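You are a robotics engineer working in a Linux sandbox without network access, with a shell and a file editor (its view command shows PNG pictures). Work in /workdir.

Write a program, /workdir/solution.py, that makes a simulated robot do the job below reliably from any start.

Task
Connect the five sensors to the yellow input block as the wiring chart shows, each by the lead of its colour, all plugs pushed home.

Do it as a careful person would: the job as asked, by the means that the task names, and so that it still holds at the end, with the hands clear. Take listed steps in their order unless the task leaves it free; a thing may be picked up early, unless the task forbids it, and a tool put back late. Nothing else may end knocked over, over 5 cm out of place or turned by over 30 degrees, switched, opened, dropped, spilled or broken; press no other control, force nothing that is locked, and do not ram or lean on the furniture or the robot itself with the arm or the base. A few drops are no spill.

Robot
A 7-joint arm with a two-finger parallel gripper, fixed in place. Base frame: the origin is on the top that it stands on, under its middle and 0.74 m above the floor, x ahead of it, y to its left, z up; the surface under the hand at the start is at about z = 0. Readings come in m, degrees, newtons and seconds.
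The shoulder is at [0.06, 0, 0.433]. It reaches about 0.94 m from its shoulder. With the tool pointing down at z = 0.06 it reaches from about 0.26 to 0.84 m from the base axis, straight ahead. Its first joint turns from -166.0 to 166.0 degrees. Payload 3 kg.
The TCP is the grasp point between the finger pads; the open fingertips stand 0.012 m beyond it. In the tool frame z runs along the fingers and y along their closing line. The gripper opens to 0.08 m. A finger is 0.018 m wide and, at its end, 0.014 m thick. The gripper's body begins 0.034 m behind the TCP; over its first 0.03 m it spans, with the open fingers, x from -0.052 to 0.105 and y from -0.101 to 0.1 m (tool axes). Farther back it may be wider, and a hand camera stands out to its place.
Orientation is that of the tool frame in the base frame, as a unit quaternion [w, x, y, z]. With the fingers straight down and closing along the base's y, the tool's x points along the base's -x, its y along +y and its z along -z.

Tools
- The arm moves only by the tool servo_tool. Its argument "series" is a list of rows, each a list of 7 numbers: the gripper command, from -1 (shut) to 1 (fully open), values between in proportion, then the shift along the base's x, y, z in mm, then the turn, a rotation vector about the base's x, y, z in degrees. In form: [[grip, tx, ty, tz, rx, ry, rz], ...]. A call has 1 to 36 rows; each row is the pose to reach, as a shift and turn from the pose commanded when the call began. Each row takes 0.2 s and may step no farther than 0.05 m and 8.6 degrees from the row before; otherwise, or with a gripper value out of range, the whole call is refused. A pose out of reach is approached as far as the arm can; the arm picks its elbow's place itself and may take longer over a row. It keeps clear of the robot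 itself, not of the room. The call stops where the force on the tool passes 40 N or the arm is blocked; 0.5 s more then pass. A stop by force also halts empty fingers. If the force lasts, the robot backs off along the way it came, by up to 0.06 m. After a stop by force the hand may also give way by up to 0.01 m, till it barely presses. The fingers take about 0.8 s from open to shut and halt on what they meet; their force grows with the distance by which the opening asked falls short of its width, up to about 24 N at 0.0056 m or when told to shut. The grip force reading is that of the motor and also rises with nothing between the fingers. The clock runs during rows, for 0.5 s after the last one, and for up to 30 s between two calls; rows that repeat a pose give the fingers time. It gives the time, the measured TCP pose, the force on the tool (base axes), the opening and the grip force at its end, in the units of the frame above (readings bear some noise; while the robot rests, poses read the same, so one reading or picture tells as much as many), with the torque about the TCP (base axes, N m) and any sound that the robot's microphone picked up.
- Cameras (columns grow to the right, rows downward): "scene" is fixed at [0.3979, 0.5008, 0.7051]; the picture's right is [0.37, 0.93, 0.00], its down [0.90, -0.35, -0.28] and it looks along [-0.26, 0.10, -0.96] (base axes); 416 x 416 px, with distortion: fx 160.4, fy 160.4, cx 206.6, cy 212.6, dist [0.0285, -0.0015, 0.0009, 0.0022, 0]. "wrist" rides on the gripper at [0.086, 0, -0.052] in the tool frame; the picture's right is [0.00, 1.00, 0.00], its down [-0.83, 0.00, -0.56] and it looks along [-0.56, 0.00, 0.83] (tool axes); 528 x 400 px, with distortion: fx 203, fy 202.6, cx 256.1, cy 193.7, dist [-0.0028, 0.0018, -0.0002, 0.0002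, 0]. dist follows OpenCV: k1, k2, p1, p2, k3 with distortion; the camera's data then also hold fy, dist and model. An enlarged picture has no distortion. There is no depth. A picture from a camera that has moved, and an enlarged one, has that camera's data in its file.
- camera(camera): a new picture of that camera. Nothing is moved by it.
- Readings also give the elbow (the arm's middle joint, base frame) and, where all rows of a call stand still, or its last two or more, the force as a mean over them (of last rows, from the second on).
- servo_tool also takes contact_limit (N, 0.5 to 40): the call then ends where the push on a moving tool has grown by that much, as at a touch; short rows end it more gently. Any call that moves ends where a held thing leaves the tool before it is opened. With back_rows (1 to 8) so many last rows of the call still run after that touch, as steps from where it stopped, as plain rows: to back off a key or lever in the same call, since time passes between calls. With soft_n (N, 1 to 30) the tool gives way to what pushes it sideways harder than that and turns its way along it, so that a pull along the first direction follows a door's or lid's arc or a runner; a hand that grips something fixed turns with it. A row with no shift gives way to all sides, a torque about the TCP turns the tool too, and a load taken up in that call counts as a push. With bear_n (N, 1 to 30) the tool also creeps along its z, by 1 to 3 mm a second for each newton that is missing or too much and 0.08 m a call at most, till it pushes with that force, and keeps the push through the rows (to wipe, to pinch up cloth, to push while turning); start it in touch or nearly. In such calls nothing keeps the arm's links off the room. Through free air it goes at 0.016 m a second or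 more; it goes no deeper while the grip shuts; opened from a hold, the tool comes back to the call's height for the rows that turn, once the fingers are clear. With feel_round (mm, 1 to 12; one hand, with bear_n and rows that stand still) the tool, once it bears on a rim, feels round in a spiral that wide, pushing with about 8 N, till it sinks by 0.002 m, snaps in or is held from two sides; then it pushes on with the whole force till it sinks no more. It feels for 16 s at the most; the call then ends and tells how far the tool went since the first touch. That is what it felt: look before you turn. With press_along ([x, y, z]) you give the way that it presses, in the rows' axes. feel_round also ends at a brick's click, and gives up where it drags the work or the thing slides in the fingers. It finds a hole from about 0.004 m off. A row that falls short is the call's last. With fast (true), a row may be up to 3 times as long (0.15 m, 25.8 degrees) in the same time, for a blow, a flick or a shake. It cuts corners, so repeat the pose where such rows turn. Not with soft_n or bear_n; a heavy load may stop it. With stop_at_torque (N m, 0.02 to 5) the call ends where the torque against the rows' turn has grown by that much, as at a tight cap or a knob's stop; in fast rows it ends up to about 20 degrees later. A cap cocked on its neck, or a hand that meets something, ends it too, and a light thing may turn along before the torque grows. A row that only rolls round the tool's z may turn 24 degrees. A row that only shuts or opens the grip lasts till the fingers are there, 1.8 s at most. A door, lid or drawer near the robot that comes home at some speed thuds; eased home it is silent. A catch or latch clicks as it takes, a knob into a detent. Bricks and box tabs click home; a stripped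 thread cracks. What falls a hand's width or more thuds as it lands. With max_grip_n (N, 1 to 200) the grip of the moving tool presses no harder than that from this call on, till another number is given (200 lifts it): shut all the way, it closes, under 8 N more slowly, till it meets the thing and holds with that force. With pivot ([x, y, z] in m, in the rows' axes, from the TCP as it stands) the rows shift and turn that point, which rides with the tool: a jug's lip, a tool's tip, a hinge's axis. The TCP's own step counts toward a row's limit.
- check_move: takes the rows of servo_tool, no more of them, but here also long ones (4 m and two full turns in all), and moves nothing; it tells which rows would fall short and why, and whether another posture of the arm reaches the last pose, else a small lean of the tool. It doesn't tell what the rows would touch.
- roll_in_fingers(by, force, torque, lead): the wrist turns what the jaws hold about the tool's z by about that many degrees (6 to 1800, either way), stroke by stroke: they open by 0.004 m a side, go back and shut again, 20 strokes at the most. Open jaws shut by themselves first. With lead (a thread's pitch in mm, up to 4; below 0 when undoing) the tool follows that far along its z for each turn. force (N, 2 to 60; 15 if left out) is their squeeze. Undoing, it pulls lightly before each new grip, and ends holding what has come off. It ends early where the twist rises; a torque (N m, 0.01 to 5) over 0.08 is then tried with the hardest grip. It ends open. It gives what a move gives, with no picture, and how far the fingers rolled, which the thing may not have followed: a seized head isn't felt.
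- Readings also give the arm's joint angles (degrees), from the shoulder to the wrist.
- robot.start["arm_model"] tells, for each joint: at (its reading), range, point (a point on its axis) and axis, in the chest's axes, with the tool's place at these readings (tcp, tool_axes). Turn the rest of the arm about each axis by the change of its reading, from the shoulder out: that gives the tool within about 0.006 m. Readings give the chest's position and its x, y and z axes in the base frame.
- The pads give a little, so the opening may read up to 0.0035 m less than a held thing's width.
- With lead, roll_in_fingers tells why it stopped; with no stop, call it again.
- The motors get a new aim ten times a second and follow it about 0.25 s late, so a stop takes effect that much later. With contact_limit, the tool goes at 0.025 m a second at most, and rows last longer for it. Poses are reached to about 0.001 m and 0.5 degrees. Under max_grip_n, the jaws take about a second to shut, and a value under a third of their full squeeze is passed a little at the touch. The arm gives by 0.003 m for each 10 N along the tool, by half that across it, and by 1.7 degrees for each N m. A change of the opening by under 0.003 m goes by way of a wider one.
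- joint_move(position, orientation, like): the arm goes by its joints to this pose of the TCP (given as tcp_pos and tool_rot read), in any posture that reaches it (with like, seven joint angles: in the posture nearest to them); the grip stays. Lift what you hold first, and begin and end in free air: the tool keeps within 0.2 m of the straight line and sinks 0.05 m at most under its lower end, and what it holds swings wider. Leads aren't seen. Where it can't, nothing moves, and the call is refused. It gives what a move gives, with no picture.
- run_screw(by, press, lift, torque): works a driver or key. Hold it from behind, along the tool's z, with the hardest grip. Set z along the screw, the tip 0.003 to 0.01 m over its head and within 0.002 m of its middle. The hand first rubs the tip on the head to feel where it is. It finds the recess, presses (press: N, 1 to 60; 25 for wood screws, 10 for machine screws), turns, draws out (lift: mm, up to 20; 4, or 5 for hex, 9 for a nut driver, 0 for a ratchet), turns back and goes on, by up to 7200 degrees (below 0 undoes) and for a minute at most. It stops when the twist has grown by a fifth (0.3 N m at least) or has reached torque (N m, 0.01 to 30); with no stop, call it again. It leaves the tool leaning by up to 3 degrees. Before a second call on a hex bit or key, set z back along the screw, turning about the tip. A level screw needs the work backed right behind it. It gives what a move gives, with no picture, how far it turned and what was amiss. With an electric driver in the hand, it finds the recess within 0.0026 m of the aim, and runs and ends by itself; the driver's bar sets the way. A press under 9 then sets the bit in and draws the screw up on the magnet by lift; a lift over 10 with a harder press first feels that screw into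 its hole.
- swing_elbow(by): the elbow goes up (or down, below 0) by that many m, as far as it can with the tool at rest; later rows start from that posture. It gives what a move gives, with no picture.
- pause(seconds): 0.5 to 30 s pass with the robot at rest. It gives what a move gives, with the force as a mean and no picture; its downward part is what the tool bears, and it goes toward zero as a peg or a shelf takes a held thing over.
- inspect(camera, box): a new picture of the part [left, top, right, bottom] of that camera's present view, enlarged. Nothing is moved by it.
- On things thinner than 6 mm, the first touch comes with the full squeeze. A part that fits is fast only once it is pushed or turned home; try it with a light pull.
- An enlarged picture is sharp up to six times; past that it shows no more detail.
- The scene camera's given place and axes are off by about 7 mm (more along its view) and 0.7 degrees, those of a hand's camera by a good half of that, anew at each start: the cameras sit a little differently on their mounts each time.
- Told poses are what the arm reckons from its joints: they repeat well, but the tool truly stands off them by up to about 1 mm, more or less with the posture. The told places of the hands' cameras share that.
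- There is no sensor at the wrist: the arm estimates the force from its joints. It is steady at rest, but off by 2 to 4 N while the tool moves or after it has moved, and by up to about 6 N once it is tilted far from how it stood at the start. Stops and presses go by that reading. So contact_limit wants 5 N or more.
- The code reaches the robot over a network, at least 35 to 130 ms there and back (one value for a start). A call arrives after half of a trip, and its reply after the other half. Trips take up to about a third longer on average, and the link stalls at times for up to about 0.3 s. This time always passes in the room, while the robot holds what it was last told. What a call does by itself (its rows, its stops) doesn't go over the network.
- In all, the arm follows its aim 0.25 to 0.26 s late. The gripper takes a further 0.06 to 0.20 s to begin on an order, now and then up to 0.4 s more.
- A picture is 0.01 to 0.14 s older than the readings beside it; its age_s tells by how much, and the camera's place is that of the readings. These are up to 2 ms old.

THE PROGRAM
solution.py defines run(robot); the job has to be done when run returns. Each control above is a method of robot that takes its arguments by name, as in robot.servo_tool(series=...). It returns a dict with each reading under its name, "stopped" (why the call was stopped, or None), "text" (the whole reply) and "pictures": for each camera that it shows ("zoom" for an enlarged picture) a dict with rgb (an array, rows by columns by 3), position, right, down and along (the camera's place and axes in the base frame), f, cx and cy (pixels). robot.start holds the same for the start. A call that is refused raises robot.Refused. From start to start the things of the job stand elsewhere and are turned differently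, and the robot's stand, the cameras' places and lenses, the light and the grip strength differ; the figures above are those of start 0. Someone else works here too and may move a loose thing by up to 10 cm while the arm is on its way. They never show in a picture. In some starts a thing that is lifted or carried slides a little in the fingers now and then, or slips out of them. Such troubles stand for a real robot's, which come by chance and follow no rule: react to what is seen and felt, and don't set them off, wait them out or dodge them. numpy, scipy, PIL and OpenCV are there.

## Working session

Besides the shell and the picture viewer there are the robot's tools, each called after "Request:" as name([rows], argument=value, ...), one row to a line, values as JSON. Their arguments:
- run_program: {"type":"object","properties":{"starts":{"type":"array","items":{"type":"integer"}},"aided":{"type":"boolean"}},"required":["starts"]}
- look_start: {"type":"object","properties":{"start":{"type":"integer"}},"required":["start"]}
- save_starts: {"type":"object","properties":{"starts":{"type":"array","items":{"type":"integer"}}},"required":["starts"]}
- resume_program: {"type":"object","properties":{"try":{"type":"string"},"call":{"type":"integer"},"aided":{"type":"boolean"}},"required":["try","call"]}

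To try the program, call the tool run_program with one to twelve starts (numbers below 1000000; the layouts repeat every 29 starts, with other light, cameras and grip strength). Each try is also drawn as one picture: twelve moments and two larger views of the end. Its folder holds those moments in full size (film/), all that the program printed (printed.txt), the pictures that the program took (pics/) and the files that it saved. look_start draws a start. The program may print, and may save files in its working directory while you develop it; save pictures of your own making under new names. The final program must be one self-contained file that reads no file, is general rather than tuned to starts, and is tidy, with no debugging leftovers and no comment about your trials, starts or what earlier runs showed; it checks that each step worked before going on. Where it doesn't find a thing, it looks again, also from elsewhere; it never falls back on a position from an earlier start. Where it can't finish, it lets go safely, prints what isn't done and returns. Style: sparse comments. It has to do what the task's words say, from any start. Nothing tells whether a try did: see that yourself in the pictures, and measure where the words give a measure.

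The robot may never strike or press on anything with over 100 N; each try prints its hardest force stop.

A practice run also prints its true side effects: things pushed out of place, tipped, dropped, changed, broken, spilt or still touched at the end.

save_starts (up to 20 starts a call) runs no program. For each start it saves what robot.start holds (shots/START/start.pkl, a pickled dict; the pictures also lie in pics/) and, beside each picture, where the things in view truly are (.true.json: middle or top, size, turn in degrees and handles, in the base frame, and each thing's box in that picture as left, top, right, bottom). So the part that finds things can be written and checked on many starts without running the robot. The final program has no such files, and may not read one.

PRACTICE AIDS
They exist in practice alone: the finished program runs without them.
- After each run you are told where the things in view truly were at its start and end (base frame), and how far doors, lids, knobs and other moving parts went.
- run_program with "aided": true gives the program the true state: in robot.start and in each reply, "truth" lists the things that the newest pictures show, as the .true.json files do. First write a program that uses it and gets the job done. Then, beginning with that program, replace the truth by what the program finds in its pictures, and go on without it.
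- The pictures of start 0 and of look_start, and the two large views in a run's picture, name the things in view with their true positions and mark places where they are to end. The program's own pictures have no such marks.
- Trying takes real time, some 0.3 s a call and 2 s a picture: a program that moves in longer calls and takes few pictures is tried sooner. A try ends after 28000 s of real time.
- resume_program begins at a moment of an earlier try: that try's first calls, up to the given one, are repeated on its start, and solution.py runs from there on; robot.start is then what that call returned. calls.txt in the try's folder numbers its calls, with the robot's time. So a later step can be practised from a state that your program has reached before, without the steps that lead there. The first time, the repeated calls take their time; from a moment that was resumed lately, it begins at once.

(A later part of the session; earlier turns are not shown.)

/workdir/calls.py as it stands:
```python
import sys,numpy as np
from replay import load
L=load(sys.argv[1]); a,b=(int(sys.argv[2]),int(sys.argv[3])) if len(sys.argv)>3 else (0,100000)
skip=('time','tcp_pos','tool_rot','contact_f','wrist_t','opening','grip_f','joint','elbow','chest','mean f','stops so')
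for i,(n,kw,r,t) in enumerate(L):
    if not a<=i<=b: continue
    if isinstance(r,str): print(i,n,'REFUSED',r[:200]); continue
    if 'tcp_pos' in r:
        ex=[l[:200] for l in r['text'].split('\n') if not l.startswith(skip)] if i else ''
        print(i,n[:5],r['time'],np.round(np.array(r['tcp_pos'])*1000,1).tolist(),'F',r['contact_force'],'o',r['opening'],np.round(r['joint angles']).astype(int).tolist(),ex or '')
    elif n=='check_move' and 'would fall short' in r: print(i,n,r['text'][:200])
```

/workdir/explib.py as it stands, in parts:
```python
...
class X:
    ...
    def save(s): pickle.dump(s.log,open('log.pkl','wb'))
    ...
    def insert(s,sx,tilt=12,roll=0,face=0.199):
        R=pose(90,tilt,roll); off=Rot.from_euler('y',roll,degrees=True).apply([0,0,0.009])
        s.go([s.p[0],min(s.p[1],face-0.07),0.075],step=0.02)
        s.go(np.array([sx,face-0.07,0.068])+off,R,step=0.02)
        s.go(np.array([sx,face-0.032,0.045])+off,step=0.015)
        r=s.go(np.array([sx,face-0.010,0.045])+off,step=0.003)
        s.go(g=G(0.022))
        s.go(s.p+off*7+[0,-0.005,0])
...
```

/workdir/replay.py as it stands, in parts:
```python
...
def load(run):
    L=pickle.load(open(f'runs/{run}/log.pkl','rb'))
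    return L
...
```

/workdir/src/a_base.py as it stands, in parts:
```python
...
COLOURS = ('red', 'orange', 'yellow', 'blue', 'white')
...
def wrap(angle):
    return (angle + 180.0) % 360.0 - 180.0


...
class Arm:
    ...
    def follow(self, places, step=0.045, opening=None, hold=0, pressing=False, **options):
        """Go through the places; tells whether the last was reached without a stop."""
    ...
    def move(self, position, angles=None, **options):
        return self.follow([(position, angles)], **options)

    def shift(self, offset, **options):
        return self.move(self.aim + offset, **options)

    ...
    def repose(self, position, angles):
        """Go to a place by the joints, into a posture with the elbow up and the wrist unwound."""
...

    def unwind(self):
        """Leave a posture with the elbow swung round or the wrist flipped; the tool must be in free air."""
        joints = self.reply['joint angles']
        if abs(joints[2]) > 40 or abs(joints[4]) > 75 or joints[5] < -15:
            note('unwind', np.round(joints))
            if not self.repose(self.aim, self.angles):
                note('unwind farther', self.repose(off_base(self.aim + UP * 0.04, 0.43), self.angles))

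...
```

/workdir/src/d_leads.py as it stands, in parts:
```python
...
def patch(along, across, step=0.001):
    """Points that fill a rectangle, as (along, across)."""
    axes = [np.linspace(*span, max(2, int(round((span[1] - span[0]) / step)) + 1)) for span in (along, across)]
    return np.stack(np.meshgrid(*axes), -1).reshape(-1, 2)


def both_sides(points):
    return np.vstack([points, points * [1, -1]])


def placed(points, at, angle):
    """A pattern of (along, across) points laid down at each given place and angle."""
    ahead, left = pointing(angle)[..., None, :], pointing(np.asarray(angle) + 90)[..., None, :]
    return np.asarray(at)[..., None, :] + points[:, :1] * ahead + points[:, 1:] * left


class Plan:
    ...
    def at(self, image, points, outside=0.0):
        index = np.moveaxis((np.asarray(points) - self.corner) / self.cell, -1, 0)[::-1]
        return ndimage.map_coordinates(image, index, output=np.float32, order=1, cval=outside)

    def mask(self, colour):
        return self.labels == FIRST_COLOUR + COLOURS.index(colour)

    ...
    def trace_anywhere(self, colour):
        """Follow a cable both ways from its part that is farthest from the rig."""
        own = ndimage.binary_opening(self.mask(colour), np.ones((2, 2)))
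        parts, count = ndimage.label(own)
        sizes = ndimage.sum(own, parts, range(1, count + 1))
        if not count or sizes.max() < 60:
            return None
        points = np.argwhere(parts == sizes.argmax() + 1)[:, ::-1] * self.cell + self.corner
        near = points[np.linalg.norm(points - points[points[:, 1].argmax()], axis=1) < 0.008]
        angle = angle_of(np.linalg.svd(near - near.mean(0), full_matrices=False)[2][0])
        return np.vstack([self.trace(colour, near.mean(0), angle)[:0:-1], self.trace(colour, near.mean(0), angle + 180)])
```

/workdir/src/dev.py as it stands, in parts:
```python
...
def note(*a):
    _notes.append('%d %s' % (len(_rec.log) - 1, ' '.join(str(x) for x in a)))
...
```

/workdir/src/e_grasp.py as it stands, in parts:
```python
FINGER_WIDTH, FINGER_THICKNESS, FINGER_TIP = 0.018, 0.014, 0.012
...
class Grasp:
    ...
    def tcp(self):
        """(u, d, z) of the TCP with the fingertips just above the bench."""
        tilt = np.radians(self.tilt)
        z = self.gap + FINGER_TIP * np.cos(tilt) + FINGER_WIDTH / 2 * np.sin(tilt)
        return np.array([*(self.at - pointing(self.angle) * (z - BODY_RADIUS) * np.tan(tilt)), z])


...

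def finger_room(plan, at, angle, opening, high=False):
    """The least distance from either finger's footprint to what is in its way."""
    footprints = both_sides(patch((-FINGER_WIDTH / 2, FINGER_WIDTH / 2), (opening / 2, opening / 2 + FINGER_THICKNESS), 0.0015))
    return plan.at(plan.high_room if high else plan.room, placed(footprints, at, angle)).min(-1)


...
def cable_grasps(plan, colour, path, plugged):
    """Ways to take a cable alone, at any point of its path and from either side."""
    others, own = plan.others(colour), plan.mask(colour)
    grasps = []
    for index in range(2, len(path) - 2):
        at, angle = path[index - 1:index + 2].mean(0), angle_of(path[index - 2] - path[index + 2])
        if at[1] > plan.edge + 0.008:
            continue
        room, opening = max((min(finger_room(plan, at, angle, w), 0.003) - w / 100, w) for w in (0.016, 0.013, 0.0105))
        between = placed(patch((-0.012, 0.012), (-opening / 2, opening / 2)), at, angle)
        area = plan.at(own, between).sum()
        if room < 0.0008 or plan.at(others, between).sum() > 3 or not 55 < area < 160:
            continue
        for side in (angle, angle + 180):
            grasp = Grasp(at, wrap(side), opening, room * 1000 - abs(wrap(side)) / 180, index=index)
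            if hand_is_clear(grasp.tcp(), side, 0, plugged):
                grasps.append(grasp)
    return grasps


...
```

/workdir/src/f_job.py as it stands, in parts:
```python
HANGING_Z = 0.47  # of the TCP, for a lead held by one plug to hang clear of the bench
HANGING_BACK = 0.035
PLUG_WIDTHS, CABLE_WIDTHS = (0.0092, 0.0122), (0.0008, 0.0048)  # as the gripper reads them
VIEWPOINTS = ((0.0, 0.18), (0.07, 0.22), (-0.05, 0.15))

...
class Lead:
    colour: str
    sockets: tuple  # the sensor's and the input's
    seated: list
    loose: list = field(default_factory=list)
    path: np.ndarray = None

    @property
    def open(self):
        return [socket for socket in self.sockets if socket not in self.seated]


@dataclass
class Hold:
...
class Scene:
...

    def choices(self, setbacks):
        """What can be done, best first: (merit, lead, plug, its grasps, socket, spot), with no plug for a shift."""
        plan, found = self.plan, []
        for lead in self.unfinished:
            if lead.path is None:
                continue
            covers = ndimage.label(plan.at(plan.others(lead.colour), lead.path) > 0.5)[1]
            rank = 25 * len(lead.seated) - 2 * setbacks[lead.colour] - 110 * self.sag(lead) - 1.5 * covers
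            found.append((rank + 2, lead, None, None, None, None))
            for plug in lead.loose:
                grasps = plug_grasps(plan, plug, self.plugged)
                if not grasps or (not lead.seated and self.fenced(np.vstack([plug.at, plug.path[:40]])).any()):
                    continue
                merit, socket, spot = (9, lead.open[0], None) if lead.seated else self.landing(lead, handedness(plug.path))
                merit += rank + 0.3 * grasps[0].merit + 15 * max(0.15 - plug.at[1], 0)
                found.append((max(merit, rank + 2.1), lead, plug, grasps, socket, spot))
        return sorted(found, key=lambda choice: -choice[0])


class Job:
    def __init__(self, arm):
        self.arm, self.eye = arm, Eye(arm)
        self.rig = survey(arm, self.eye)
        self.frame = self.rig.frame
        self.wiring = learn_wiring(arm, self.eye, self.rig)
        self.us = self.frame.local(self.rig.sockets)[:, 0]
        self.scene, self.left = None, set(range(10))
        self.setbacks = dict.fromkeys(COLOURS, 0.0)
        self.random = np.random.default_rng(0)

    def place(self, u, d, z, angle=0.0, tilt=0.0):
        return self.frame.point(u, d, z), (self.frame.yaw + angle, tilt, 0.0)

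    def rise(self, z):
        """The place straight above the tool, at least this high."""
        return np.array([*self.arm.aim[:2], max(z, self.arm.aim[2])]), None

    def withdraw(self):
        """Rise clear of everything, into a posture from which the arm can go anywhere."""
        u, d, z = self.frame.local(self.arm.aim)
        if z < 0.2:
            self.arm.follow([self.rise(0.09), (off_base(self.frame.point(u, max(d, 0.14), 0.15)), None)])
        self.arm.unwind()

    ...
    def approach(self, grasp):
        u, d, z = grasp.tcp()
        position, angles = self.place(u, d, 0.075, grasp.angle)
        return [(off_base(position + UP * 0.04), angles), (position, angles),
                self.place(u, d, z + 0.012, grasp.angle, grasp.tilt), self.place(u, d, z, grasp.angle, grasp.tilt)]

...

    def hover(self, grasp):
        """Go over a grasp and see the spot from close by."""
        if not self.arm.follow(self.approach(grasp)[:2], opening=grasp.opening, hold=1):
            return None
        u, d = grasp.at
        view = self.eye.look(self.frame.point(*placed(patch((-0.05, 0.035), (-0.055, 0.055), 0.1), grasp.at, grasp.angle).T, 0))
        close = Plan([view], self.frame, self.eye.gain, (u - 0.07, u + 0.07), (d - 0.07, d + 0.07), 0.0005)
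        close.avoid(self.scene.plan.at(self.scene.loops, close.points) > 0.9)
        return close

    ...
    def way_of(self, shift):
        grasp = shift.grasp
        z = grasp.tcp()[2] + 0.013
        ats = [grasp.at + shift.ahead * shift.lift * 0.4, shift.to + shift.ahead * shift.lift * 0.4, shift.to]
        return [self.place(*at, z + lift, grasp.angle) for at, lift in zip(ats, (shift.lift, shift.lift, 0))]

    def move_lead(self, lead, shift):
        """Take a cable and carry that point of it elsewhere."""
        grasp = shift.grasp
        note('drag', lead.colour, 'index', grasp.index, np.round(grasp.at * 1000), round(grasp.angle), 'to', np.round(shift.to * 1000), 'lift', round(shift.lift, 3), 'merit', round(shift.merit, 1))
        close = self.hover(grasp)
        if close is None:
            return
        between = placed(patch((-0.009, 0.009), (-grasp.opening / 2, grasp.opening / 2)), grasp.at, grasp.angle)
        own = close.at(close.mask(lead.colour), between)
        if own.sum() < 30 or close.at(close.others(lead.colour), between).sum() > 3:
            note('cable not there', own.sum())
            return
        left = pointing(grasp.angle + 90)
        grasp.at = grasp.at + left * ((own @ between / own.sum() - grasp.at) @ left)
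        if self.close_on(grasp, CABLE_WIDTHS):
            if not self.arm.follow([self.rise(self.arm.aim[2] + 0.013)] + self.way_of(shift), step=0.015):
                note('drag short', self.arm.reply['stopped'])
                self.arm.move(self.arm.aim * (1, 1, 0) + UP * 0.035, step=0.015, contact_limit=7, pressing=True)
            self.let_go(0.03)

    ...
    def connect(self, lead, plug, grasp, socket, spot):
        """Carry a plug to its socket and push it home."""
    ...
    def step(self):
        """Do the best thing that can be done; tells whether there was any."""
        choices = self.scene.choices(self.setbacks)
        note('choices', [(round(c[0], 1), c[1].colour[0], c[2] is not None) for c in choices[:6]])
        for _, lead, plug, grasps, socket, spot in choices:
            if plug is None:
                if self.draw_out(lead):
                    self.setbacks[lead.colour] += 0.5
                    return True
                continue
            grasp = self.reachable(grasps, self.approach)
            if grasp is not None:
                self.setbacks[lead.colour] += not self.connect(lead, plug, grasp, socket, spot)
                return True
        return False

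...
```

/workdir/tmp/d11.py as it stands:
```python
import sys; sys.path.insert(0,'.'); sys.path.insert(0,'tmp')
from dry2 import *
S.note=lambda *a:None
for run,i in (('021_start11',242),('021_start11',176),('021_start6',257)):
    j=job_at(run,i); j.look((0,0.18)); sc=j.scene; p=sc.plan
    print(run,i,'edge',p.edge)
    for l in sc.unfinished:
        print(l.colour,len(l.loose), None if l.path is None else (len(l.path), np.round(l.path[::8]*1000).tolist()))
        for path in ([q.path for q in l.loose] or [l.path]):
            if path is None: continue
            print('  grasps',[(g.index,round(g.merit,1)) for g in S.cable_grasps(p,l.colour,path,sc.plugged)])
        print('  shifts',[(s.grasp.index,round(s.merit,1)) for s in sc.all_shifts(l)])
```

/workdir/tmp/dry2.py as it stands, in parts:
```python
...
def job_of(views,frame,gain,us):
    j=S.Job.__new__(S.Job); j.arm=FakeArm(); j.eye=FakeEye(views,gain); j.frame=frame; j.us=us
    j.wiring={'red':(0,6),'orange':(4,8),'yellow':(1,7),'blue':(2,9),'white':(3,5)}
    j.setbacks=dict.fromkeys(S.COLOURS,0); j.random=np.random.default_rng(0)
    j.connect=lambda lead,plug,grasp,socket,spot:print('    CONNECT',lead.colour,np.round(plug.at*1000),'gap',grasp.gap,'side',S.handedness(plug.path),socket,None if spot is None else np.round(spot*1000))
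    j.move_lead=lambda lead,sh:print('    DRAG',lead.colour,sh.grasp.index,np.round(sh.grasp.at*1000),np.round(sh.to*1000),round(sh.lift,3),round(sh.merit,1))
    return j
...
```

```bash
cd /workdir && cat > tmp/jm.py <<'E'
import sys,glob,os; sys.path.insert(0,'.')
import numpy as np
from replay import load
for d in sorted(glob.glob('runs/01[6-8]*')+glob.glob('runs/021*')):
    if not os.path.exists(d+'/log.pkl'): continue
    L=load(os.path.basename(d)); last=None
    for i,(n,kw,r,t) in enumerate(L):
        if n=='joint_move':
            print(os.path.basename(d),i,'o',last['opening'],np.round(last['joint angles']).astype(int).tolist(),'->', 'REFUSED' if isinstance(r,str) else np.round(r['joint angles']).astype(int).tolist())
        if not isinstance(r,str) and 'joint angles' in r: last=r
E
python3 tmp/jm.py
```

```text
017_start16 250 o 0.0446 [-34, -38, 73, 135, 20, 56, -110] -> [19, -11, 24, 136, -19, 55, -80]
017_start16 287 o 0.0448 [75, 20, -53, 138, -163, -33, 92] -> [21, -11, 23, 136, -20, 55, -80]
017_start16 305 o 0.0446 [10, -12, 33, 136, -16, 54, -83] -> [19, -11, 24, 136, -19, 55, -81]
017_start16 328 o 0.0445 [9, -12, 34, 136, -16, 54, -83] -> [18, -11, 25, 136, -19, 55, -81]
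017_start16 346 o 0.0448 [-2, -14, 45, 136, -13, 54, -86] -> [20, -11, 24, 136, -19, 55, -81]
017_start16 364 o 0.0446 [-1, -14, 43, 136, -13, 54, -86] -> [19, -11, 24, 136, -19, 55, -81]
017_start16 380 o 0.0446 [101, 20, -59, 136, -164, -33, 71] -> [20, -11, 23, 136, -19, 55, -81]
017_start16 402 o 0.0448 [105, 20, -64, 136, -164, -33, 65] -> [21, -11, 22, 136, -20, 55, -80]
017_start16 420 o 0.0445 [-5, -15, 47, 136, -12, 53, -86] -> [19, -11, 24, 136, -19, 55, -81]
017_start16 438 o 0.0445 [-2, -14, 44, 136, -13, 54, -86] -> [19, -11, 25, 136, -19, 55, -81]
017_start16 458 o 0.0448 [101, 20, -59, 135, -163, -33, 65] -> [20, -11, 24, 136, -19, 55, -80]
017_start16 476 o 0.0446 [-4, -14, 46, 136, -12, 53, -86] -> [20, -11, 24, 136, -19, 55, -81]
017_start18 117 o 0.0445 [-71, -35, 67, 139, 16, 54, -107] -> [-23, -14, 22, 139, -18, 55, -80]
017_start18 155 o 0.0445 [32, 14, -33, 136, -165, -33, 64] -> [-22, -14, 21, 139, -18, 55, -81]
017_start18 173 o 0.0447 [63, 20, -61, 137, -163, -33, 70] -> [-23, -14, 22, 139, -18, 55, -81]
017_start18 191 o 0.0445 [63, 19, -61, 137, -163, -33, 74] -> [-23, -14, 22, 139, -18, 55, -81]
017_start18 209 o 0.0447 [60, 20, -56, 137, -164, -33, 78] -> [-23, -14, 22, 139, -18, 55, -80]
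017_start18 227 o 0.0447 [60, 20, -57, 137, -163, -33, 82] -> [-23, -14, 22, 139, -18, 55, -81]
017_start18 303 o 0.0447 [61, 19, -57, 137, -163, -33, 85] -> [-22, -14, 22, 139, -18, 55, -80]
017_start18 394 o 0.0447 [64, 19, -64, 137, -163, -33, 68] -> [-23, -14, 22, 139, -18, 55, -81]
017_start18 412 o 0.0445 [-42, -17, 41, 139, -11, 53, -86] -> [-23, -14, 22, 139, -18, 55, -81]
017_start18 430 o 0.0445 [63, 19, -63, 136, -164, -33, 68] -> [-24, -14, 23, 139, -18, 55, -81]
017_start18 448 o 0.0445 [-38, -16, 37, 139, -13, 54, -84] -> [-26, -14, 25, 139, -18, 55, -81]
017_start2 155 o 0.0448 [1, -14, 42, 136, -13, 54, -85] -> [19, -11, 24, 136, -19, 55, -81]
017_start2 173 o 0.0454 [2, -13, 41, 136, -14, 54, -85] -> [17, -11, 27, 136, -18, 54, -82]
017_start2 195 o 0.0448 [66, 15, -24, 134, -165, -33, 62] -> [20, -11, 23, 136, -20, 55, -80]
017_start2 213 o 0.0445 [-2, -14, 44, 136, -13, 54, -86] -> [19, -11, 24, 136, -19, 55, -81]
017_start2 240 o 0.0445 [-35, -40, 73, 135, 22, 56, -112] -> [20, -11, 24, 136, -19, 55, -81]
017_start2 257 o 0.045 [-26, -28, 67, 136, 7, 53, -100] -> [19, -11, 24, 136, -19, 55, -81]
017_start21 139 o 0.0452 [0, -14, 43, 136, -13, 54, -85] -> [19, -11, 24, 136, -19, 55, -81]
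017_start21 159 o 0.0449 [101, 21, -58, 135, -163, -33, 67] -> [20, -11, 23, 136, -19, 55, -81]
017_start21 179 o 0.0449 [103, 20, -59, 136, -163, -33, 66] -> [23, -10, 21, 136, -20, 55, -80]
017_start21 201 o 0.0449 [106, 20, -62, 135, -164, -33, 61] -> [20, -11, 24, 136, -19, 55, -80]
017_start21 241 o 0.0449 [-34, -37, 73, 136, 19, 55, -109] -> [19, -11, 24, 136, -19, 55, -81]
017_start21 266 o 0.0452 [109, 17, -74, 134, -163, -33, 31] -> [21, -11, 22, 136, -20, 55, -80]
017_start23 44 o 0.0448 [-29, -15, 28, 139, -16, 55, -83] -> [-24, -14, 23, 139, -17, 55, -81]
017_start23 352 o 0.0448 [-74, -40, 69, 139, 21, 56, -111] -> [-23, -14, 22, 139, -18, 55, -80]
017_start23 381 o 0.0448 [55, 19, -56, 139, -163, -33, 94] -> [-22, -14, 22, 139, -18, 55, -80]
017_start23 399 o 0.0448 [-24, -14, 23, 139, -18, 55, -81] -> [-23, -14, 23, 139, -18, 55, -80]
017_start23 417 o 0.0448 [-27, -15, 26, 139, -16, 55, -82] -> [-27, -15, 26, 139, -16, 54, -82]
017_start5 95 o 0.0444 [112, 52, -116, 146, 30, 60, -119] -> [1, -22, 0, 147, -24, 58, -76]
017_start5 156 o 0.0444 [-93, -11, 126, 174, 88, 8, -128] -> [0, -22, 0, 147, -24, 57, -76]
017_start5 174 o 0.0455 [-105, -9, 138, 174, 88, 6, -122] -> [0, -22, 0, 147, -24, 57, -76]
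017_start5 251 o 0.0444 [56, 19, -59, 140, -164, -33, 92] -> [0, -22, 0, 147, -24, 57, -76]
017_start5 269 o 0.0444 [112, 51, -116, 146, 30, 60, -118] -> [0, -22, 0, 147, -24, 57, -76]
017_start5 287 o 0.0444 [-103, -9, 137, 174, 88, 6, -130] -> [0, -22, 0, 147, -24, 57, -76]
017_start5 305 o 0.0444 [-96, -10, 130, 174, 87, 8, -121] -> [0, -22, 0, 147, -24, 57, -76]
017_start5 381 o 0.0455 [-99, -10, 134, 174, 86, 6, -114] -> [0, -22, 0, 147, -24, 57, -76]
017_start5 399 o 0.0455 [-77, -17, 115, 174, 88, 15, -107] -> [0, -22, 0, 147, -24, 57, -76]
017_start5 433 o 0.0455 [108, 58, -113, 146, 37, 64, -124] -> [1, -22, 0, 147, -24, 58, -76]
018_start16 289 o 0.0448 [39, 24, -40, 147, -132, -21, -33] -> [32, 7, -13, 170, 30, 3, -179]
018_start18 48 o 0.0454 [-84, -18, 119, 167, 77, 17, -130] -> [32, 6, -9, 173, 29, 2, -96]
018_start18 138 o 0.0105 [18, 26, -25, 150, -118, -27, 2] -> REFUSED
018_start18 140 o 0.0105 [-28, 10, 31, 143, -163, -33, 61] -> REFUSED
018_start18 146 o 0.0445 [-8, 24, 2, 144, -146, -23, 29] -> [-24, 6, 39, 169, 53, 14, -148]
018_start18 162 o 0.0107 [-28, 7, 30, 171, -52, 4, -52] -> REFUSED
018_start18 183 o 0.0105 [-31, 8, 32, 170, -55, 5, -44] -> REFUSED
018_start18 204 o 0.0105 [-33, 8, 34, 170, -56, 6, -39] -> REFUSED
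018_start18 225 o 0.0105 [-24, 3, 33, 174, -26, 3, -60] -> REFUSED
018_start18 246 o 0.0107 [-24, 6, 28, 171, -46, 4, -44] -> REFUSED
018_start18 267 o 0.0107 [-26, 8, 29, 171, -52, 5, -37] -> REFUSED
018_start18 340 o 0.0447 [-43, 35, 45, 133, -51, 31, -48] -> [6, 24, 1, 136, -2, 20, -82]
018_start18 356 o 0.0107 [-11, 4, 21, 174, -28, 3, -55] -> REFUSED
018_start18 443 o 0.0105 [-69, 29, 58, 162, -47, 20, -93] -> [-18, 11, 28, 163, 31, 16, -148]
018_start2 205 o 0.0106 [1, 46, 41, 113, -48, 39, -66] -> [40, 35, 2, 116, -2, 29, -95]
018_start21 156 o 0.0452 [74, 26, -52, 151, -119, -24, 7] -> [12, 6, 12, 172, -32, 2, -83]
018_start21 242 o 0.0452 [35, 22, -40, 150, -133, -19, -81] -> [-16, 6, 11, 173, -34, 2, -183]
018_start21 244 o 0.0304 [-28, 4, 27, 174, -35, 2, -175] -> [49, 2, 11, 136, -26, 50, -58]
018_start21 262 o 0.0452 [-54, -30, 111, 165, 85, 28, 58] -> [48, 6, -5, 172, 35, 1, 91]
018_start23 206 o 0.0448 [32, 22, -41, 151, -130, -19, 64] -> [-11, 6, 4, 174, -33, 1, -34]
018_start5 43 o 0.0105 [-87, -27, 118, 165, 87, 23, -119] -> [4, 9, -6, 173, -30, -2, -38]
018_start5 45 o 0.0105 [-22, 4, 19, 174, -33, 3, -37] -> REFUSED
018_start5 80 o 0.0444 [-81, -21, 111, 164, 55, 32, -114] -> [40, 5, -21, 168, 18, 19, -88]
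018_start5 178 o 0.0105 [-78, -35, 113, 165, 91, 32, -119] -> [9, 8, -7, 173, -25, -2, -41]
018_start5 180 o 0.0105 [-21, 4, 20, 174, -33, 3, -37] -> REFUSED
018_start5 200 o 0.0105 [-77, -32, 114, 165, 89, 29, -124] -> REFUSED
018_start5 215 o 0.0444 [-61, -54, 105, 166, 94, 52, -133] -> [-2, 6, 7, 173, -33, 2, -52]
018_start5 255 o 0.0451 [38, 25, -52, 153, -118, -23, 10] -> [-20, 6, 10, 173, -32, 1, -78]
018_start5 305 o 0.0105 [-64, 2, 58, 174, -18, 6, -83] -> REFUSED
018_start5 311 o 0.0444 [-64, 1, 59, 174, -16, 6, -84] -> [-64, 1, 59, 174, -16, 6, -84]
018_start5 326 o 0.0105 [-117, -18, 132, 165, 79, 14, -140] -> [-9, 9, -4, 172, -26, -1, -65]
018_start5 341 o 0.0444 [65, 19, -44, 156, 54, 17, -120] -> [-7, 12, 12, 160, -17, 8, -68]
018_start5 409 o 0.0444 [-93, -23, 121, 161, 71, 21, -130] -> [-12, 9, 15, 166, -28, 5, -60]
021_start0 149 o 0.0451 [81, 32, -48, 140, -125, -28, 26] -> [64, 10, -14, 165, 23, 6, -112]
021_start10 157 o 0.011 [14, 28, -14, 141, -123, -26, 24] -> REFUSED
021_start10 158 o 0.011 [14, 28, -14, 141, -123, -26, 24] -> REFUSED
021_start10 160 o 0.011 [-37, 8, 51, 141, -163, -33, 81] -> REFUSED
021_start10 166 o 0.0448 [-2, 27, -2, 136, -143, -26, 40] -> [-12, 10, 26, 161, 49, 14, -136]
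021_start10 180 o 0.011 [-46, 25, 43, 163, -51, 2, -50] -> [-17, 15, 41, 162, 59, 5, -132]
021_start10 285 o 0.0446 [-47, 20, 54, 157, -34, 27, -51] -> [28, 10, -9, 159, 16, 23, -85]
021_start11 147 o 0.0447 [-82, -41, 135, 122, 51, 37, -118] -> [49, 29, 2, 126, -2, 25, -83]
021_start13 154 o 0.0451 [12, 63, 42, 77, -46, 57, -119] -> [41, 53, 2, 79, -2, 48, -140]
021_start13 288 o 0.0448 [-22, 42, 41, 119, -47, 37, -170] -> [3, 32, 17, 122, -19, 28, -187]
021_start14 83 o 0.0107 [-14, 25, 4, 143, -129, -17, 42] -> REFUSED
021_start14 84 o 0.0107 [-14, 25, 4, 143, -129, -17, 42] -> REFUSED
021_start14 86 o 0.0107 [-14, 8, 8, 142, -154, -33, 71] -> REFUSED
021_start14 92 o 0.0446 [-20, 25, 3, 140, -139, -21, 46] -> [-41, 13, 45, 163, 52, 6, -127]
021_start14 253 o 0.0446 [-47, 29, 42, 139, -48, 26, -54] -> [-12, 21, 11, 143, -12, 18, -80]
021_start3 94 o 0.0106 [3, 26, 2, 143, -129, -19, 37] -> REFUSED
021_start3 95 o 0.0106 [3, 26, 2, 143, -129, -19, 37] -> REFUSED
021_start3 97 o 0.0106 [-3, 8, 11, 142, -154, -33, 70] -> REFUSED
021_start3 103 o 0.0444 [1, 26, -3, 139, -137, -24, 39] -> REFUSED
021_start3 104 o 0.0444 [1, 26, -3, 139, -137, -24, 39] -> [-11, 11, 26, 150, 30, 21, -112]
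021_start3 118 o 0.0108 [0, 26, 5, 143, -129, -17, 42] -> REFUSED
021_start3 119 o 0.0108 [0, 26, 5, 143, -129, -17, 42] -> REFUSED
021_start3 121 o 0.0108 [-19, 6, 28, 142, -157, -33, 77] -> REFUSED
021_start3 127 o 0.0447 [-3, 26, 0, 139, -138, -22, 44] -> [-21, 12, 39, 162, 55, 8, -130]
021_start3 141 o 0.0108 [-2, 24, 6, 146, -123, -16, 39] -> REFUSED
021_start3 142 o 0.0108 [-2, 24, 6, 146, -123, -16, 39] -> REFUSED
021_start3 144 o 0.0108 [5, 5, 3, 143, -152, -33, 75] -> REFUSED
021_start3 150 o 0.0447 [2, 24, -6, 143, -126, -22, 35] -> [-26, 13, 45, 162, 57, 6, -127]
021_start3 164 o 0.0106 [-6, 25, 11, 146, -127, -13, 46] -> REFUSED
021_start3 165 o 0.0106 [-6, 25, 11, 146, -127, -13, 46] -> REFUSED
021_start3 167 o 0.0106 [17, 4, -10, 144, -151, -33, 76] -> REFUSED
021_start3 173 o 0.0447 [6, 24, -11, 145, -119, -23, 32] -> [-30, 14, 49, 163, 56, 4, -123]
021_start3 187 o 0.0106 [-10, 24, 14, 147, -126, -11, 48] -> REFUSED
021_start3 188 o 0.0106 [-10, 24, 14, 147, -126, -11, 48] -> REFUSED
021_start3 190 o 0.0106 [-5, 2, 13, 144, -154, -33, 82] -> REFUSED
021_start3 196 o 0.0447 [-7, 24, 2, 144, -128, -18, 43] -> [-31, 15, 51, 162, 62, 2, -125]
021_start3 241 o 0.0447 [-43, 18, 52, 157, -29, 27, -55] -> [28, 10, -9, 159, 15, 23, -85]
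021_start3 310 o 0.0106 [-110, -23, 130, 158, 72, 18, -135] -> [-13, 12, 8, 165, -26, 4, -65]
021_start3 414 o 0.0447 [-50, 32, 49, 141, -56, 28, -43] -> [-6, 19, 11, 145, -13, 16, -72]
021_start3 446 o 0.0451 [45, 20, -52, 160, 65, 17, 17] -> [1, 10, -17, 165, 24, 7, 46]
021_start4 150 o 0.0448 [-43, 20, 41, 152, -47, 18, -78] -> [-6, 14, 12, 155, -15, 11, -101]
021_start6 236 o 0.0448 [-52, 36, 47, 133, -54, 32, -52] -> [0, 23, 1, 137, -1, 19, -88]
021_start7 114 o 0.0448 [-43, 18, 52, 158, -28, 26, -55] -> [28, 10, -10, 159, 14, 23, -85]
021_start7 234 o 0.0106 [-105, -27, 125, 157, 74, 23, -123] -> REFUSED
021_start7 235 o 0.0106 [-105, -27, 125, 157, 74, 23, -123] -> [-7, 11, 8, 151, -5, 18, -68]
021_start7 302 o 0.0104 [-110, -28, 123, 158, 77, 24, -151] -> [-21, 12, 8, 165, -26, 4, -78]
021_start8 20 o 0.0801 [47, -21, -44, 152, 30, 44, -108] -> [40, -18, -37, 152, 34, 46, -111]
021_start8 173 o 0.0447 [-38, 40, 42, 123, -48, 35, -52] -> [5, 29, 1, 126, -1, 25, -83]
021_start8 257 o 0.0447 [-34, 15, 44, 158, -19, 25, -61] -> [28, 10, -9, 159, 15, 23, -84]
```

```bash
cd /workdir && python3 calls.py 021_start10 149 158 | cut -c1-120; python3 calls.py 021_start10 170 182| cut -c1-120;  python3 calls.py 021_start14 75 84| cut -c1-120; python3 calls.py 021_start14 96 106| cut -c1-120; grep -E "pick|regrasp" runs/021_start10/notes.txt | sed -n 13,18p;  grep -E "pick|regrasp" runs/021_start14/notes.txt | sed -n 5,8p; python3 -c "
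from replay import load
import numpy as np
m=load('021_start3')[0][2]['arm_model']
for k,v in m.items(): print(k,np.round(v,3).tolist() if not isinstance(v,str) else v)"
```

```text
150 servo 184.5 [308.1, 100.1, 75.1] F [2.3, 2.5, -0.1] o 0.0284 [-23, 31, 23, 156, -113, 12, 8] 
153 servo 186.2 [308.6, 99.6, 26.3] F [2.3, -0.3, -1.2] o 0.0245 [-36, 50, 23, 145, -132, 6, 10] 
154 servo 187.7 [309.4, 97.9, 14.9] F [1.1, 0.1, -0.6] o 0.0245 [-36, 52, 23, 143, -133, 7, 10] 
155 servo 188.9 [309.4, 97.9, 14.9] F [0.6, 0.3, -1.1] o 0.011 [-36, 52, 23, 143, -133, 7, 10] 
156 servo 191.7 [371.2, 120.6, 138.9] F [-0.1, 2.6, -1.4] o 0.011 [14, 28, -14, 141, -123, -26, 24] 
157 joint_move REFUSED it found no way there; nothing moved
158 joint_move REFUSED it found no way there; nothing moved
173 servo 214.4 [308.3, 101.1, 75.1] F [0.9, 2.3, -1.5] o 0.0279 [52, 37, -38, 163, -59, -26, -20] 
176 servo 216.0 [309.2, 101.9, 27.1] F [0.7, 2.5, -1.0] o 0.0239 [8, 46, -6, 161, -38, -32, -59] 
177 servo 217.6 [309.1, 101.2, 15.2] F [0.4, 0.3, -2.1] o 0.0239 [6, 49, -3, 160, -34, -33, -63] 
178 servo 218.6 [309.1, 101.2, 15.1] F [0.9, -0.4, -1.7] o 0.011 [6, 49, -3, 160, -34, -33, -63] 
179 servo 220.5 [368.8, 123.1, 139.6] F [-1.5, -0.7, -2.4] o 0.011 [-46, 25, 43, 163, -51, 2, -50] 
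180 joint 223.9 [369.5, 123.6, 140.3] F [0.0, 2.2, -2.7] o 0.011 [-17, 15, 41, 162, 59, 5, -132] 
181 servo 226.5 [330.2, 156.6, 360.0] F [-0.3, 3.8, -3.1] o 0.011 [-9, -49, 34, 167, 46, 62, -101] 
182 servo 229.9 [231.3, 99.7, 469.4] F [0.9, 1.7, -2.8] o 0.011 [-6, -80, 13, 166, 28, 95, -95] 
76 servo 101.8 [318.6, 80.9, 75.0] F [2.0, 0.2, -0.9] o 0.0278 [-4, 30, 4, 152, -118, 2, 48] 
79 servo 103.7 [317.9, 78.9, 26.9] F [0.8, 0.6, 0.1] o 0.0238 [-39, 49, 26, 144, -151, 9, 52] 
80 servo 105.3 [319.3, 79.4, 14.9] F [0.5, -1.0, -0.8] o 0.0238 [-43, 53, 27, 144, -146, 12, 44] 
81 servo 106.3 [319.3, 79.4, 14.8] F [0.6, -0.5, -0.9] o 0.0107 [-43, 53, 27, 144, -146, 12, 44] 
82 servo 108.3 [386.3, 63.5, 140.0] F [0.7, -2.6, -2.1] o 0.0107 [-14, 25, 4, 143, -129, -17, 42] 
83 joint_move REFUSED it found no way there; nothing moved
84 joint_move REFUSED it found no way there; nothing moved
99 servo 129.9 [316.9, 82.5, 75.3] F [0.9, -0.1, 1.9] o 0.0277 [38, 32, -28, 166, -46, -21, -24] 
101 check_move would fall short: row 3 (row 3: joint 6 at its end (1 is at the shoulder); short by 0.01 m and 0.0 degree
103 servo 131.9 [316.5, 85.2, 26.0] F [2.1, -0.4, 1.8] o 0.0277 [37, 45, -23, 161, -36, -29, -16] 
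104 servo 133.5 [317.5, 86.1, 14.0] F [1.9, -0.4, 1.7] o 0.0277 [37, 48, -22, 160, -35, -30, -16] 
105 servo 134.5 [317.5, 86.1, 14.0] F [1.7, -0.7, 1.7] o 0.0106 [37, 48, -22, 160, -35, -30, -16] 
106 servo 136.5 [386.8, 63.5, 139.8] F [-1.0, 0.6, -1.5] o 0.0106 [-15, 13, 16, 164, -38, 5, -30] 
200 pick yellow [-150.  171.] 79 turn 0 gap 0.002 tilt 0
203 regrasp turn 0 gap 0.002 tilt 0
239 pick red [ 91. 180.] -9 turn 0 gap 0.002 tilt 0
242 regrasp turn 0 gap 0.002 tilt 0
266 pick red [-190.  182.] 80 turn 0 gap 0.002 tilt 0
269 regrasp turn 0 gap 0.002 tilt 0
75 pick yellow [-244.   66.] -11 turn -10 gap 0.0043 tilt 0
78 regrasp turn 0 gap 0.001 tilt 15
98 pick yellow [-247.   62.] -9 turn 0 gap 0.001 tilt 15
102 regrasp turn -10 gap 0.002 tilt 0
at [12.13, -14.67, -31.84, 147.76, -10.77, 45.22, -11.32]
range [[-164.0, 164.0], [-99.0, 99.0], [-164.0, 164.0], [6.0, 174.0], [-164.0, 164.0], [-33.0, 179.0], [-209.0, 119.0]]
point [[0.06, 0.0, 0.0], [0.06, 0.0, 0.0], [-0.018, -0.017, 0.306], [0.057, -0.045, 0.324], [0.378, -0.124, 0.111], [0.378, -0.124, 0.111], [0.464, -0.142, 0.004]]
axis [[0.0, 0.0, 1.0], [-0.21, 0.978, 0.0], [-0.248, -0.053, 0.967], [0.32, 0.938, 0.134], [0.697, -0.138, -0.704], [0.195, 0.981, 0.001], [0.001, 0.001, -1.0]]Traceback (most recent call last):
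  File "<string>", line 5, in <module>
    for k,v in m.items(): print(k,np.round(v,3).tolist() if not isinstance(v,str) else v)
                                  ~~~~~~~~^^^^^
    return _wrapfunc(a, 'round', decimals=decimals, out=out)
    return _wrapit(obj, method, *args, **kwds)
    result = getattr(arr, method)(*args, **kwds)
numpy._core._exceptions._UFuncOutputCastingError: Cannot cast ufunc 'multiply' output from dtype('float64') to dtype('bool') with casting rule 'same_kind'
```

```bash
cd /workdir && ls runs/021_start6 runs/021_start6/film; python3 -c "
from PIL import Image
im=Image.open('runs/021_start6/film.png'); print(im.size); w,h=im.size; im.crop((0,int(h*0.55),w,h)).save('tmp/a.png')"
```

```text
runs/021_start6:
calib.pkl
calls.txt
film
film.png
log.pkl
notes.txt
pics
printed.txt
solution.py

runs/021_start6/film:
00_0s.png
01_19s.png
02_44s.png
03_62s.png
04_86s.png
05_103s.png
06_132s.png
07_157s.png
08_198s.png
09_236s.png
10_292s.png
11_337s.png
(1280, 1000)
```

View /workdir/tmp/a.png

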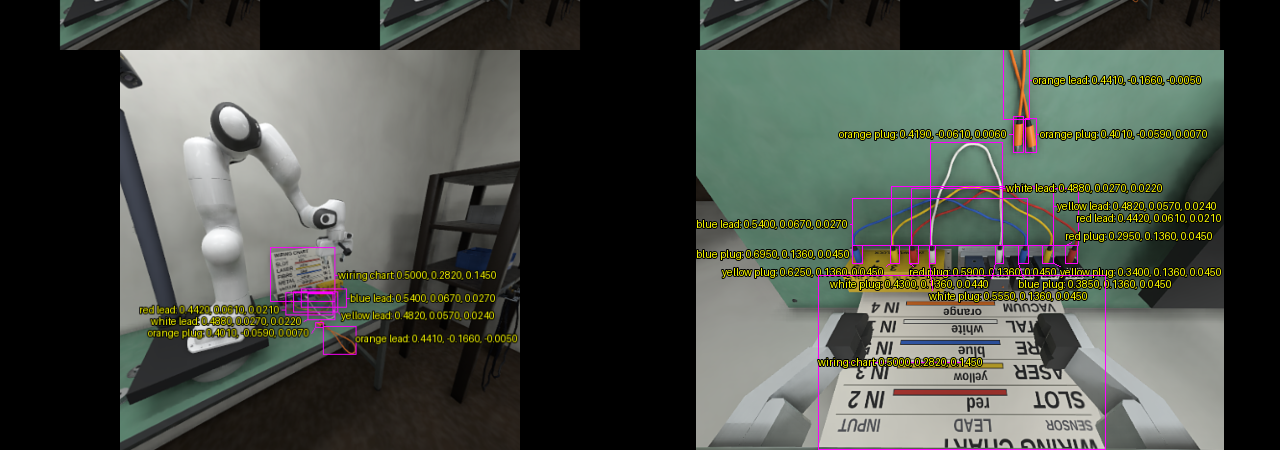

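```bash
cd /workdir && python3 - <<'E'
import re
def sub(f,a,b,n=1):
    s=open(f).read(); assert s.count(a)>=1,(f,a); assert n==0 or s.count(a)==n,(f,a,s.count(a)); open(f,'w').write(s.replace(a,b))
sub('src/d_leads.py',"own = ndimage.binary_opening(self.mask(colour), np.ones((2, 2)))\n        parts, count",
 "own = ndimage.binary_opening(self.mask(colour) & ~self.solid & (self.points[..., 1] > 0.02), np.ones((2, 2)))\n        parts, count")
sub('src/e_grasp.py','''def finger_room(plan, at, angle, opening, high=False):
    """The least distance from either finger's footprint to what is in its way."""
    footprints = both_sides(patch((-FINGER_WIDTH / 2, FINGER_WIDTH / 2), (opening / 2, opening / 2 + FINGER_THICKNESS), 0.0015))
    return plan.at(plan.high_room if high else plan.room, placed(footprints, at, angle)).min(-1)
''','''def footprints(at, angle, opening):
    finger = patch((-FINGER_WIDTH / 2, FINGER_WIDTH / 2), (opening / 2, opening / 2 + FINGER_THICKNESS), 0.0015)
    return placed(both_sides(finger), at, angle)


def finger_room(plan, at, angle, opening, high=False):
    """The least distance from either finger's footprint to what is in its way."""
    return plan.at(plan.high_room if high else plan.room, footprints(at, angle, opening)).min(-1)
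''')
sub('src/e_grasp.py','''        if at[1] > plan.edge + 0.008:
            continue
        room, opening = max((min(finger_room(plan, at, angle, w), 0.003) - w / 100, w) for w in (0.016, 0.013, 0.0105))
''','''        room, opening = max((min(finger_room(plan, at, angle, w), 0.003) - w / 100, w) for w in (0.016, 0.013, 0.0105))
        gap, overhang = 0.001, at[1] - plan.edge
        if overhang > 0.008:
            if overhang > 0.06 or footprints(at, angle, opening)[:, 1].min() < plan.edge + 0.006:
                continue
            gap = -0.004 - 0.3 * overhang  # past the edge a cable sags
''')
sub('src/e_grasp.py',"grasp = Grasp(at, wrap(side), opening, room * 1000 - abs(wrap(side)) / 180, index=index)",
 "merit = room * 1000 - abs(wrap(side)) / 180 + 200 * min(gap, 0)\n            grasp = Grasp(at, wrap(side), opening, merit, index=index, gap=gap)")
sub('src/f_job.py','''        grasp = shift.grasp
        z = grasp.tcp()[2] + 0.013
        ats =''','''        grasp = shift.grasp
        ats =''')
sub('src/f_job.py',"return [self.place(*at, z + lift, grasp.angle)","return [self.place(*at, TRAILING_Z + lift, grasp.angle)")
sub('src/f_job.py',"[self.rise(self.arm.aim[2] + 0.013)] + self.way_of(shift)","[self.rise(TRAILING_Z)] + self.way_of(shift)")
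sub('src/f_job.py',"HANGING_BACK = 0.035\n","HANGING_BACK = 0.035\nTRAILING_Z = 0.026\n")
# flipped wrist
sub('src/a_base.py','''    def unwind(self):
''','''    @property
    def flipped(self):
        return abs(self.reply['joint angles'][4]) > 90

    def unwind(self):
''')
sub('src/f_job.py','''    def hover(self, grasp):
        """Go over a grasp and see the spot from close by."""
        if not self.arm.follow(self.approach(grasp)[:2], opening=grasp.opening, hold=1):
            return None
''','''    def hover(self, grasp, to_lift=False):
        """Go over a grasp and see the spot from close by."""
        arm, way = self.arm, self.approach(grasp)[:2]
        if not arm.follow(way, opening=grasp.opening, hold=1):
            return None
        if to_lift and arm.flipped:  # near the base the wrist may turn over, and then the hand cannot rise far
            self.withdraw()
            note('flipped', arm.flipped)
            if arm.flipped or not (arm.repose(*way[1]) and arm.move(*way[1], hold=1)):
                return None
''')
sub('src/f_job.py','''        close = self.hover(grasp)
        if close is None:
            return None
        seen =''','''        close = self.hover(grasp, to_lift=True)
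        if close is None:
            return None
        seen =''')
# balks
sub('src/f_job.py',"    def choices(self, setbacks):","    def choices(self, setbacks, balks):")
sub('src/f_job.py',"found.append((max(merit, rank + 2.1), lead, plug, grasps, socket, spot))",
 "found.append((max(merit, rank + 2.1) if balks[lead.colour] < 2 else rank + merit / 100, lead, plug, grasps, socket, spot))")
sub('src/f_job.py',"        self.random =","        self.balks = dict.fromkeys(COLOURS, 0)  # failures in a row since the lead was last moved\n        self.random =")
sub('src/f_job.py',"self.scene.choices(self.setbacks)","self.scene.choices(self.setbacks, self.balks)")
sub('src/f_job.py','''                    self.setbacks[lead.colour] += 0.5
''','''                    self.setbacks[lead.colour] += 0.5
                    self.balks[lead.colour] = 0
''')
sub('src/f_job.py','''                self.setbacks[lead.colour] += not self.connect(lead, plug, grasp, socket, spot)
''','''                failed = not self.connect(lead, plug, grasp, socket, spot)
                self.setbacks[lead.colour] += failed
                self.balks[lead.colour] = self.balks[lead.colour] + 1 if failed else 0
''')
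sub('tmp/dry2.py',"j.setbacks=dict.fromkeys(S.COLOURS,0);","j.setbacks=dict.fromkeys(S.COLOURS,0); j.balks=dict.fromkeys(S.COLOURS,0);")
E
./build.sh; python3 tmp/d11.py | cut -c1-400; python3 tmp/dry2.py 021_start6 257 241; python3 tmp/dry2.py 021_start11 242 176 124
```

```text
021_start11 242 edge 0.3030000000000004
white 0 (93, [[6.0, 75.0], [5.0, 115.0], [1.0, 154.0], [0.0, 194.0], [-3.0, 234.0], [-3.0, 274.0], [-33.0, 290.0], [-45.0, 255.0], [-47.0, 215.0], [-39.0, 176.0], [-37.0, 136.0], [-36.0, 96.0]])
  grasps [(22, np.float64(2.6)), (22, np.float64(1.6)), (23, np.float64(2.9)), (23, np.float64(1.9)), (24, np.float64(2.9)), (24, np.float64(1.9)), (25, np.float64(2.9)), (25, np.float64(1.9)), (26, np.float64(2.9)), (26, np.float64(1.9)), (27, np.float64(2.9)), (27, np.float64(1.9)), (28, np.float64(2.8)), (28, np.float64(1.9)), (29, np.float64(2.8)), (29, np.float64(1.9)), (30, np.float64(2.8)),
  shifts [(22, np.float64(11.6)), (22, np.float64(10.6)), (24, np.float64(12.1)), (24, np.float64(11.1)), (26, np.float64(12.4)), (26, np.float64(11.4)), (28, np.float64(12.6)), (28, np.float64(11.7)), (30, np.float64(12.9)), (30, np.float64(12.0)), (32, np.float64(13.3)), (32, np.float64(12.3)), (34, np.float64(13.6)), (34, np.float64(12.6)), (36, np.float64(13.8)), (36, np.float64(12.9)), (38, n
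021_start11 176 edge 0.3020000000000004
orange 2 (75, [[-81.0, 113.0], [-66.0, 150.0], [-53.0, 188.0], [-34.0, 223.0], [-21.0, 261.0], [-47.0, 280.0], [-72.0, 252.0], [-81.0, 213.0], [-94.0, 175.0], [-107.0, 137.0]])
  grasps [(8, np.float64(0.8)), (8, np.float64(0.1)), (9, np.float64(1.4)), (9, np.float64(0.6)), (10, np.float64(0.9)), (10, np.float64(0.1)), (47, np.float64(0.7)), (47, np.float64(1.5)), (48, np.float64(1.8)), (48, np.float64(2.6)), (49, np.float64(1.8)), (49, np.float64(2.6)), (50, np.float64(1.9)), (50, np.float64(2.7)), (51, np.float64(1.9)), (51, np.float64(2.8)), (52, np.float64(1.9)), (52
  grasps [(4, np.float64(1.0)), (5, np.float64(2.7)), (6, np.float64(2.7)), (6, np.float64(1.9)), (7, np.float64(2.7)), (7, np.float64(1.9)), (8, np.float64(2.7)), (8, np.float64(1.9)), (9, np.float64(2.8)), (9, np.float64(2.0)), (10, np.float64(2.7)), (10, np.float64(1.9)), (11, np.float64(2.8)), (11, np.float64(2.0)), (12, np.float64(2.7)), (12, np.float64(1.9)), (13, np.float64(2.8)), (13, np.f
  shifts [(8, np.float64(2.6)), (8, np.float64(1.8)), (10, np.float64(2.1)), (10, np.float64(1.3)), (4, np.float64(8.1)), (6, np.float64(9.4)), (6, np.float64(8.6)), (8, np.float64(8.9)), (8, np.float64(8.1)), (10, np.float64(8.5)), (10, np.float64(7.7)), (12, np.float64(8.2)), (12, np.float64(7.4)), (14, np.float64(7.9)), (14, np.float64(7.1)), (16, np.float64(7.4)), (16, np.float64(6.6)), (18, n
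white 0 (94, [[5.0, 73.0], [5.0, 112.0], [1.0, 152.0], [-0.0, 192.0], [-2.0, 232.0], [-2.0, 272.0], [-31.0, 290.0], [-45.0, 256.0], [-47.0, 216.0], [-39.0, 177.0], [-37.0, 137.0], [-33.0, 97.0]])
  grasps [(16, np.float64(2.9)), (16, np.float64(1.9)), (17, np.float64(2.9)), (17, np.float64(1.9)), (18, np.float64(2.9)), (18, np.float64(1.9)), (19, np.float64(2.9)), (19, np.float64(1.9)), (20, np.float64(2.9)), (20, np.float64(1.9)), (21, np.float64(2.9)), (21, np.float64(1.9)), (22, np.float64(2.9)), (22, np.float64(1.9)), (23, np.float64(2.9)), (23, np.float64(1.9)), (24, np.float64(2.9)),
  shifts [(16, np.float64(5.9)), (16, np.float64(4.9)), (18, np.float64(5.3)), (18, np.float64(4.3)), (20, np.float64(10.8)), (20, np.float64(9.9)), (22, np.float64(10.9)), (22, np.float64(9.9)), (24, np.float64(11.1)), (24, np.float64(10.1)), (26, np.float64(11.2)), (26, np.float64(10.2)), (28, np.float64(11.4)), (28, np.float64(10.4)), (30, np.float64(11.4)), (30, np.float64(10.5)), (16, np.floa
021_start6 257 edge 0.3040000000000004
orange 2 (67, [[-106.0, 232.0], [-89.0, 269.0], [-70.0, 303.0], [-45.0, 335.0], [-38.0, 370.0], [-72.0, 363.0], [-84.0, 325.0], [-90.0, 285.0], [-93.0, 245.0]])
  grasps [(23, np.float64(0.2)), (23, np.float64(-0.3)), (24, np.float64(0.0)), (24, np.float64(-0.6)), (25, np.float64(-0.2)), (25, np.float64(-0.8)), (26, np.float64(-0.4)), (26, np.float64(-1.1)), (27, np.float64(-0.7)), (27, np.float64(-1.4)), (28, np.float64(-0.9)), (28, np.float64(-1.7)), (29, np.float64(-1.7)), (29, np.float64(-2.7)), (30, np.float64(-2.9)), (30, np.float64(-3.8)), (40, np.
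  grasps [(19, np.float64(-1.2)), (19, np.float64(-2.1)), (20, np.float64(-0.1)), (20, np.float64(-1.1)), (21, np.float64(-0.2)), (21, np.float64(-1.1)), (22, np.float64(-0.5)), (22, np.float64(-1.3)), (23, np.float64(-0.8)), (23, np.float64(-1.6)), (24, np.float64(-1.1)), (24, np.float64(-1.8)), (25, np.float64(-1.4)), (25, np.float64(-2.1)), (26, np.float64(-1.7)), (26, np.float64(-2.3)), (36, n
  shifts [(24, np.float64(-4.7)), (24, np.float64(10.1)), (24, np.float64(-5.3)), (24, np.float64(9.5)), (26, np.float64(-4.9)), (26, np.float64(9.4)), (26, np.float64(-5.6)), (26, np.float64(8.7)), (28, np.float64(-5.1)), (28, np.float64(4.9)), (28, np.float64(-5.9)), (28, np.float64(4.0)), (30, np.float64(-6.8)), (30, np.float64(6.5)), (30, np.float64(-7.7)), (30, np.float64(5.6)), (40, np.float
    look [('o', [], [(-115, 210, 22), (-96, 212, 6)])]
    choices [(np.float64(-15.9), 'o', False)]
    DRAG orange 20 [-81. 335.] [-156.  331.] 0.14 10.2
    look [('o', [], [(-119, 77, 9), (-141, 90, 65)])]
    choices [(np.float64(-18.9), 'o', False)]
    DRAG orange 28 [-94. 239.] [-73. 373.] 0.0 13.3
    look [('w', [], [])]
    choices [(np.float64(-26.4), 'w', False)]
    DRAG white 38 [-45. 265.] [-51. 430.] 0.0 14.3
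    look [('o', [], [(-89, 91, 19), (-119, 105, 20)]), ('w', [], [])]
    choices [(np.float64(-18.9), 'o', False), (np.float64(-29.4), 'w', False)]
    DRAG orange 24 [-75. 242.] [-95. 329.] 0.0 11.9
    look [('r', [], [(103, 105, -4)]), ('o', [], [(-119, 105, 20), (-89, 91, 19)]), ('w', [], [(4, 93, -4)])]
    choices [(np.float64(-6.2), 'r', True), (np.float64(-12.2), 'r', False), (np.float64(-17.4), 'o', False), (np.float64(-24.9), 'w', False)]
    CONNECT red [103. 105.] gap 0.0043 side -1 6 [-204.  155.]
```

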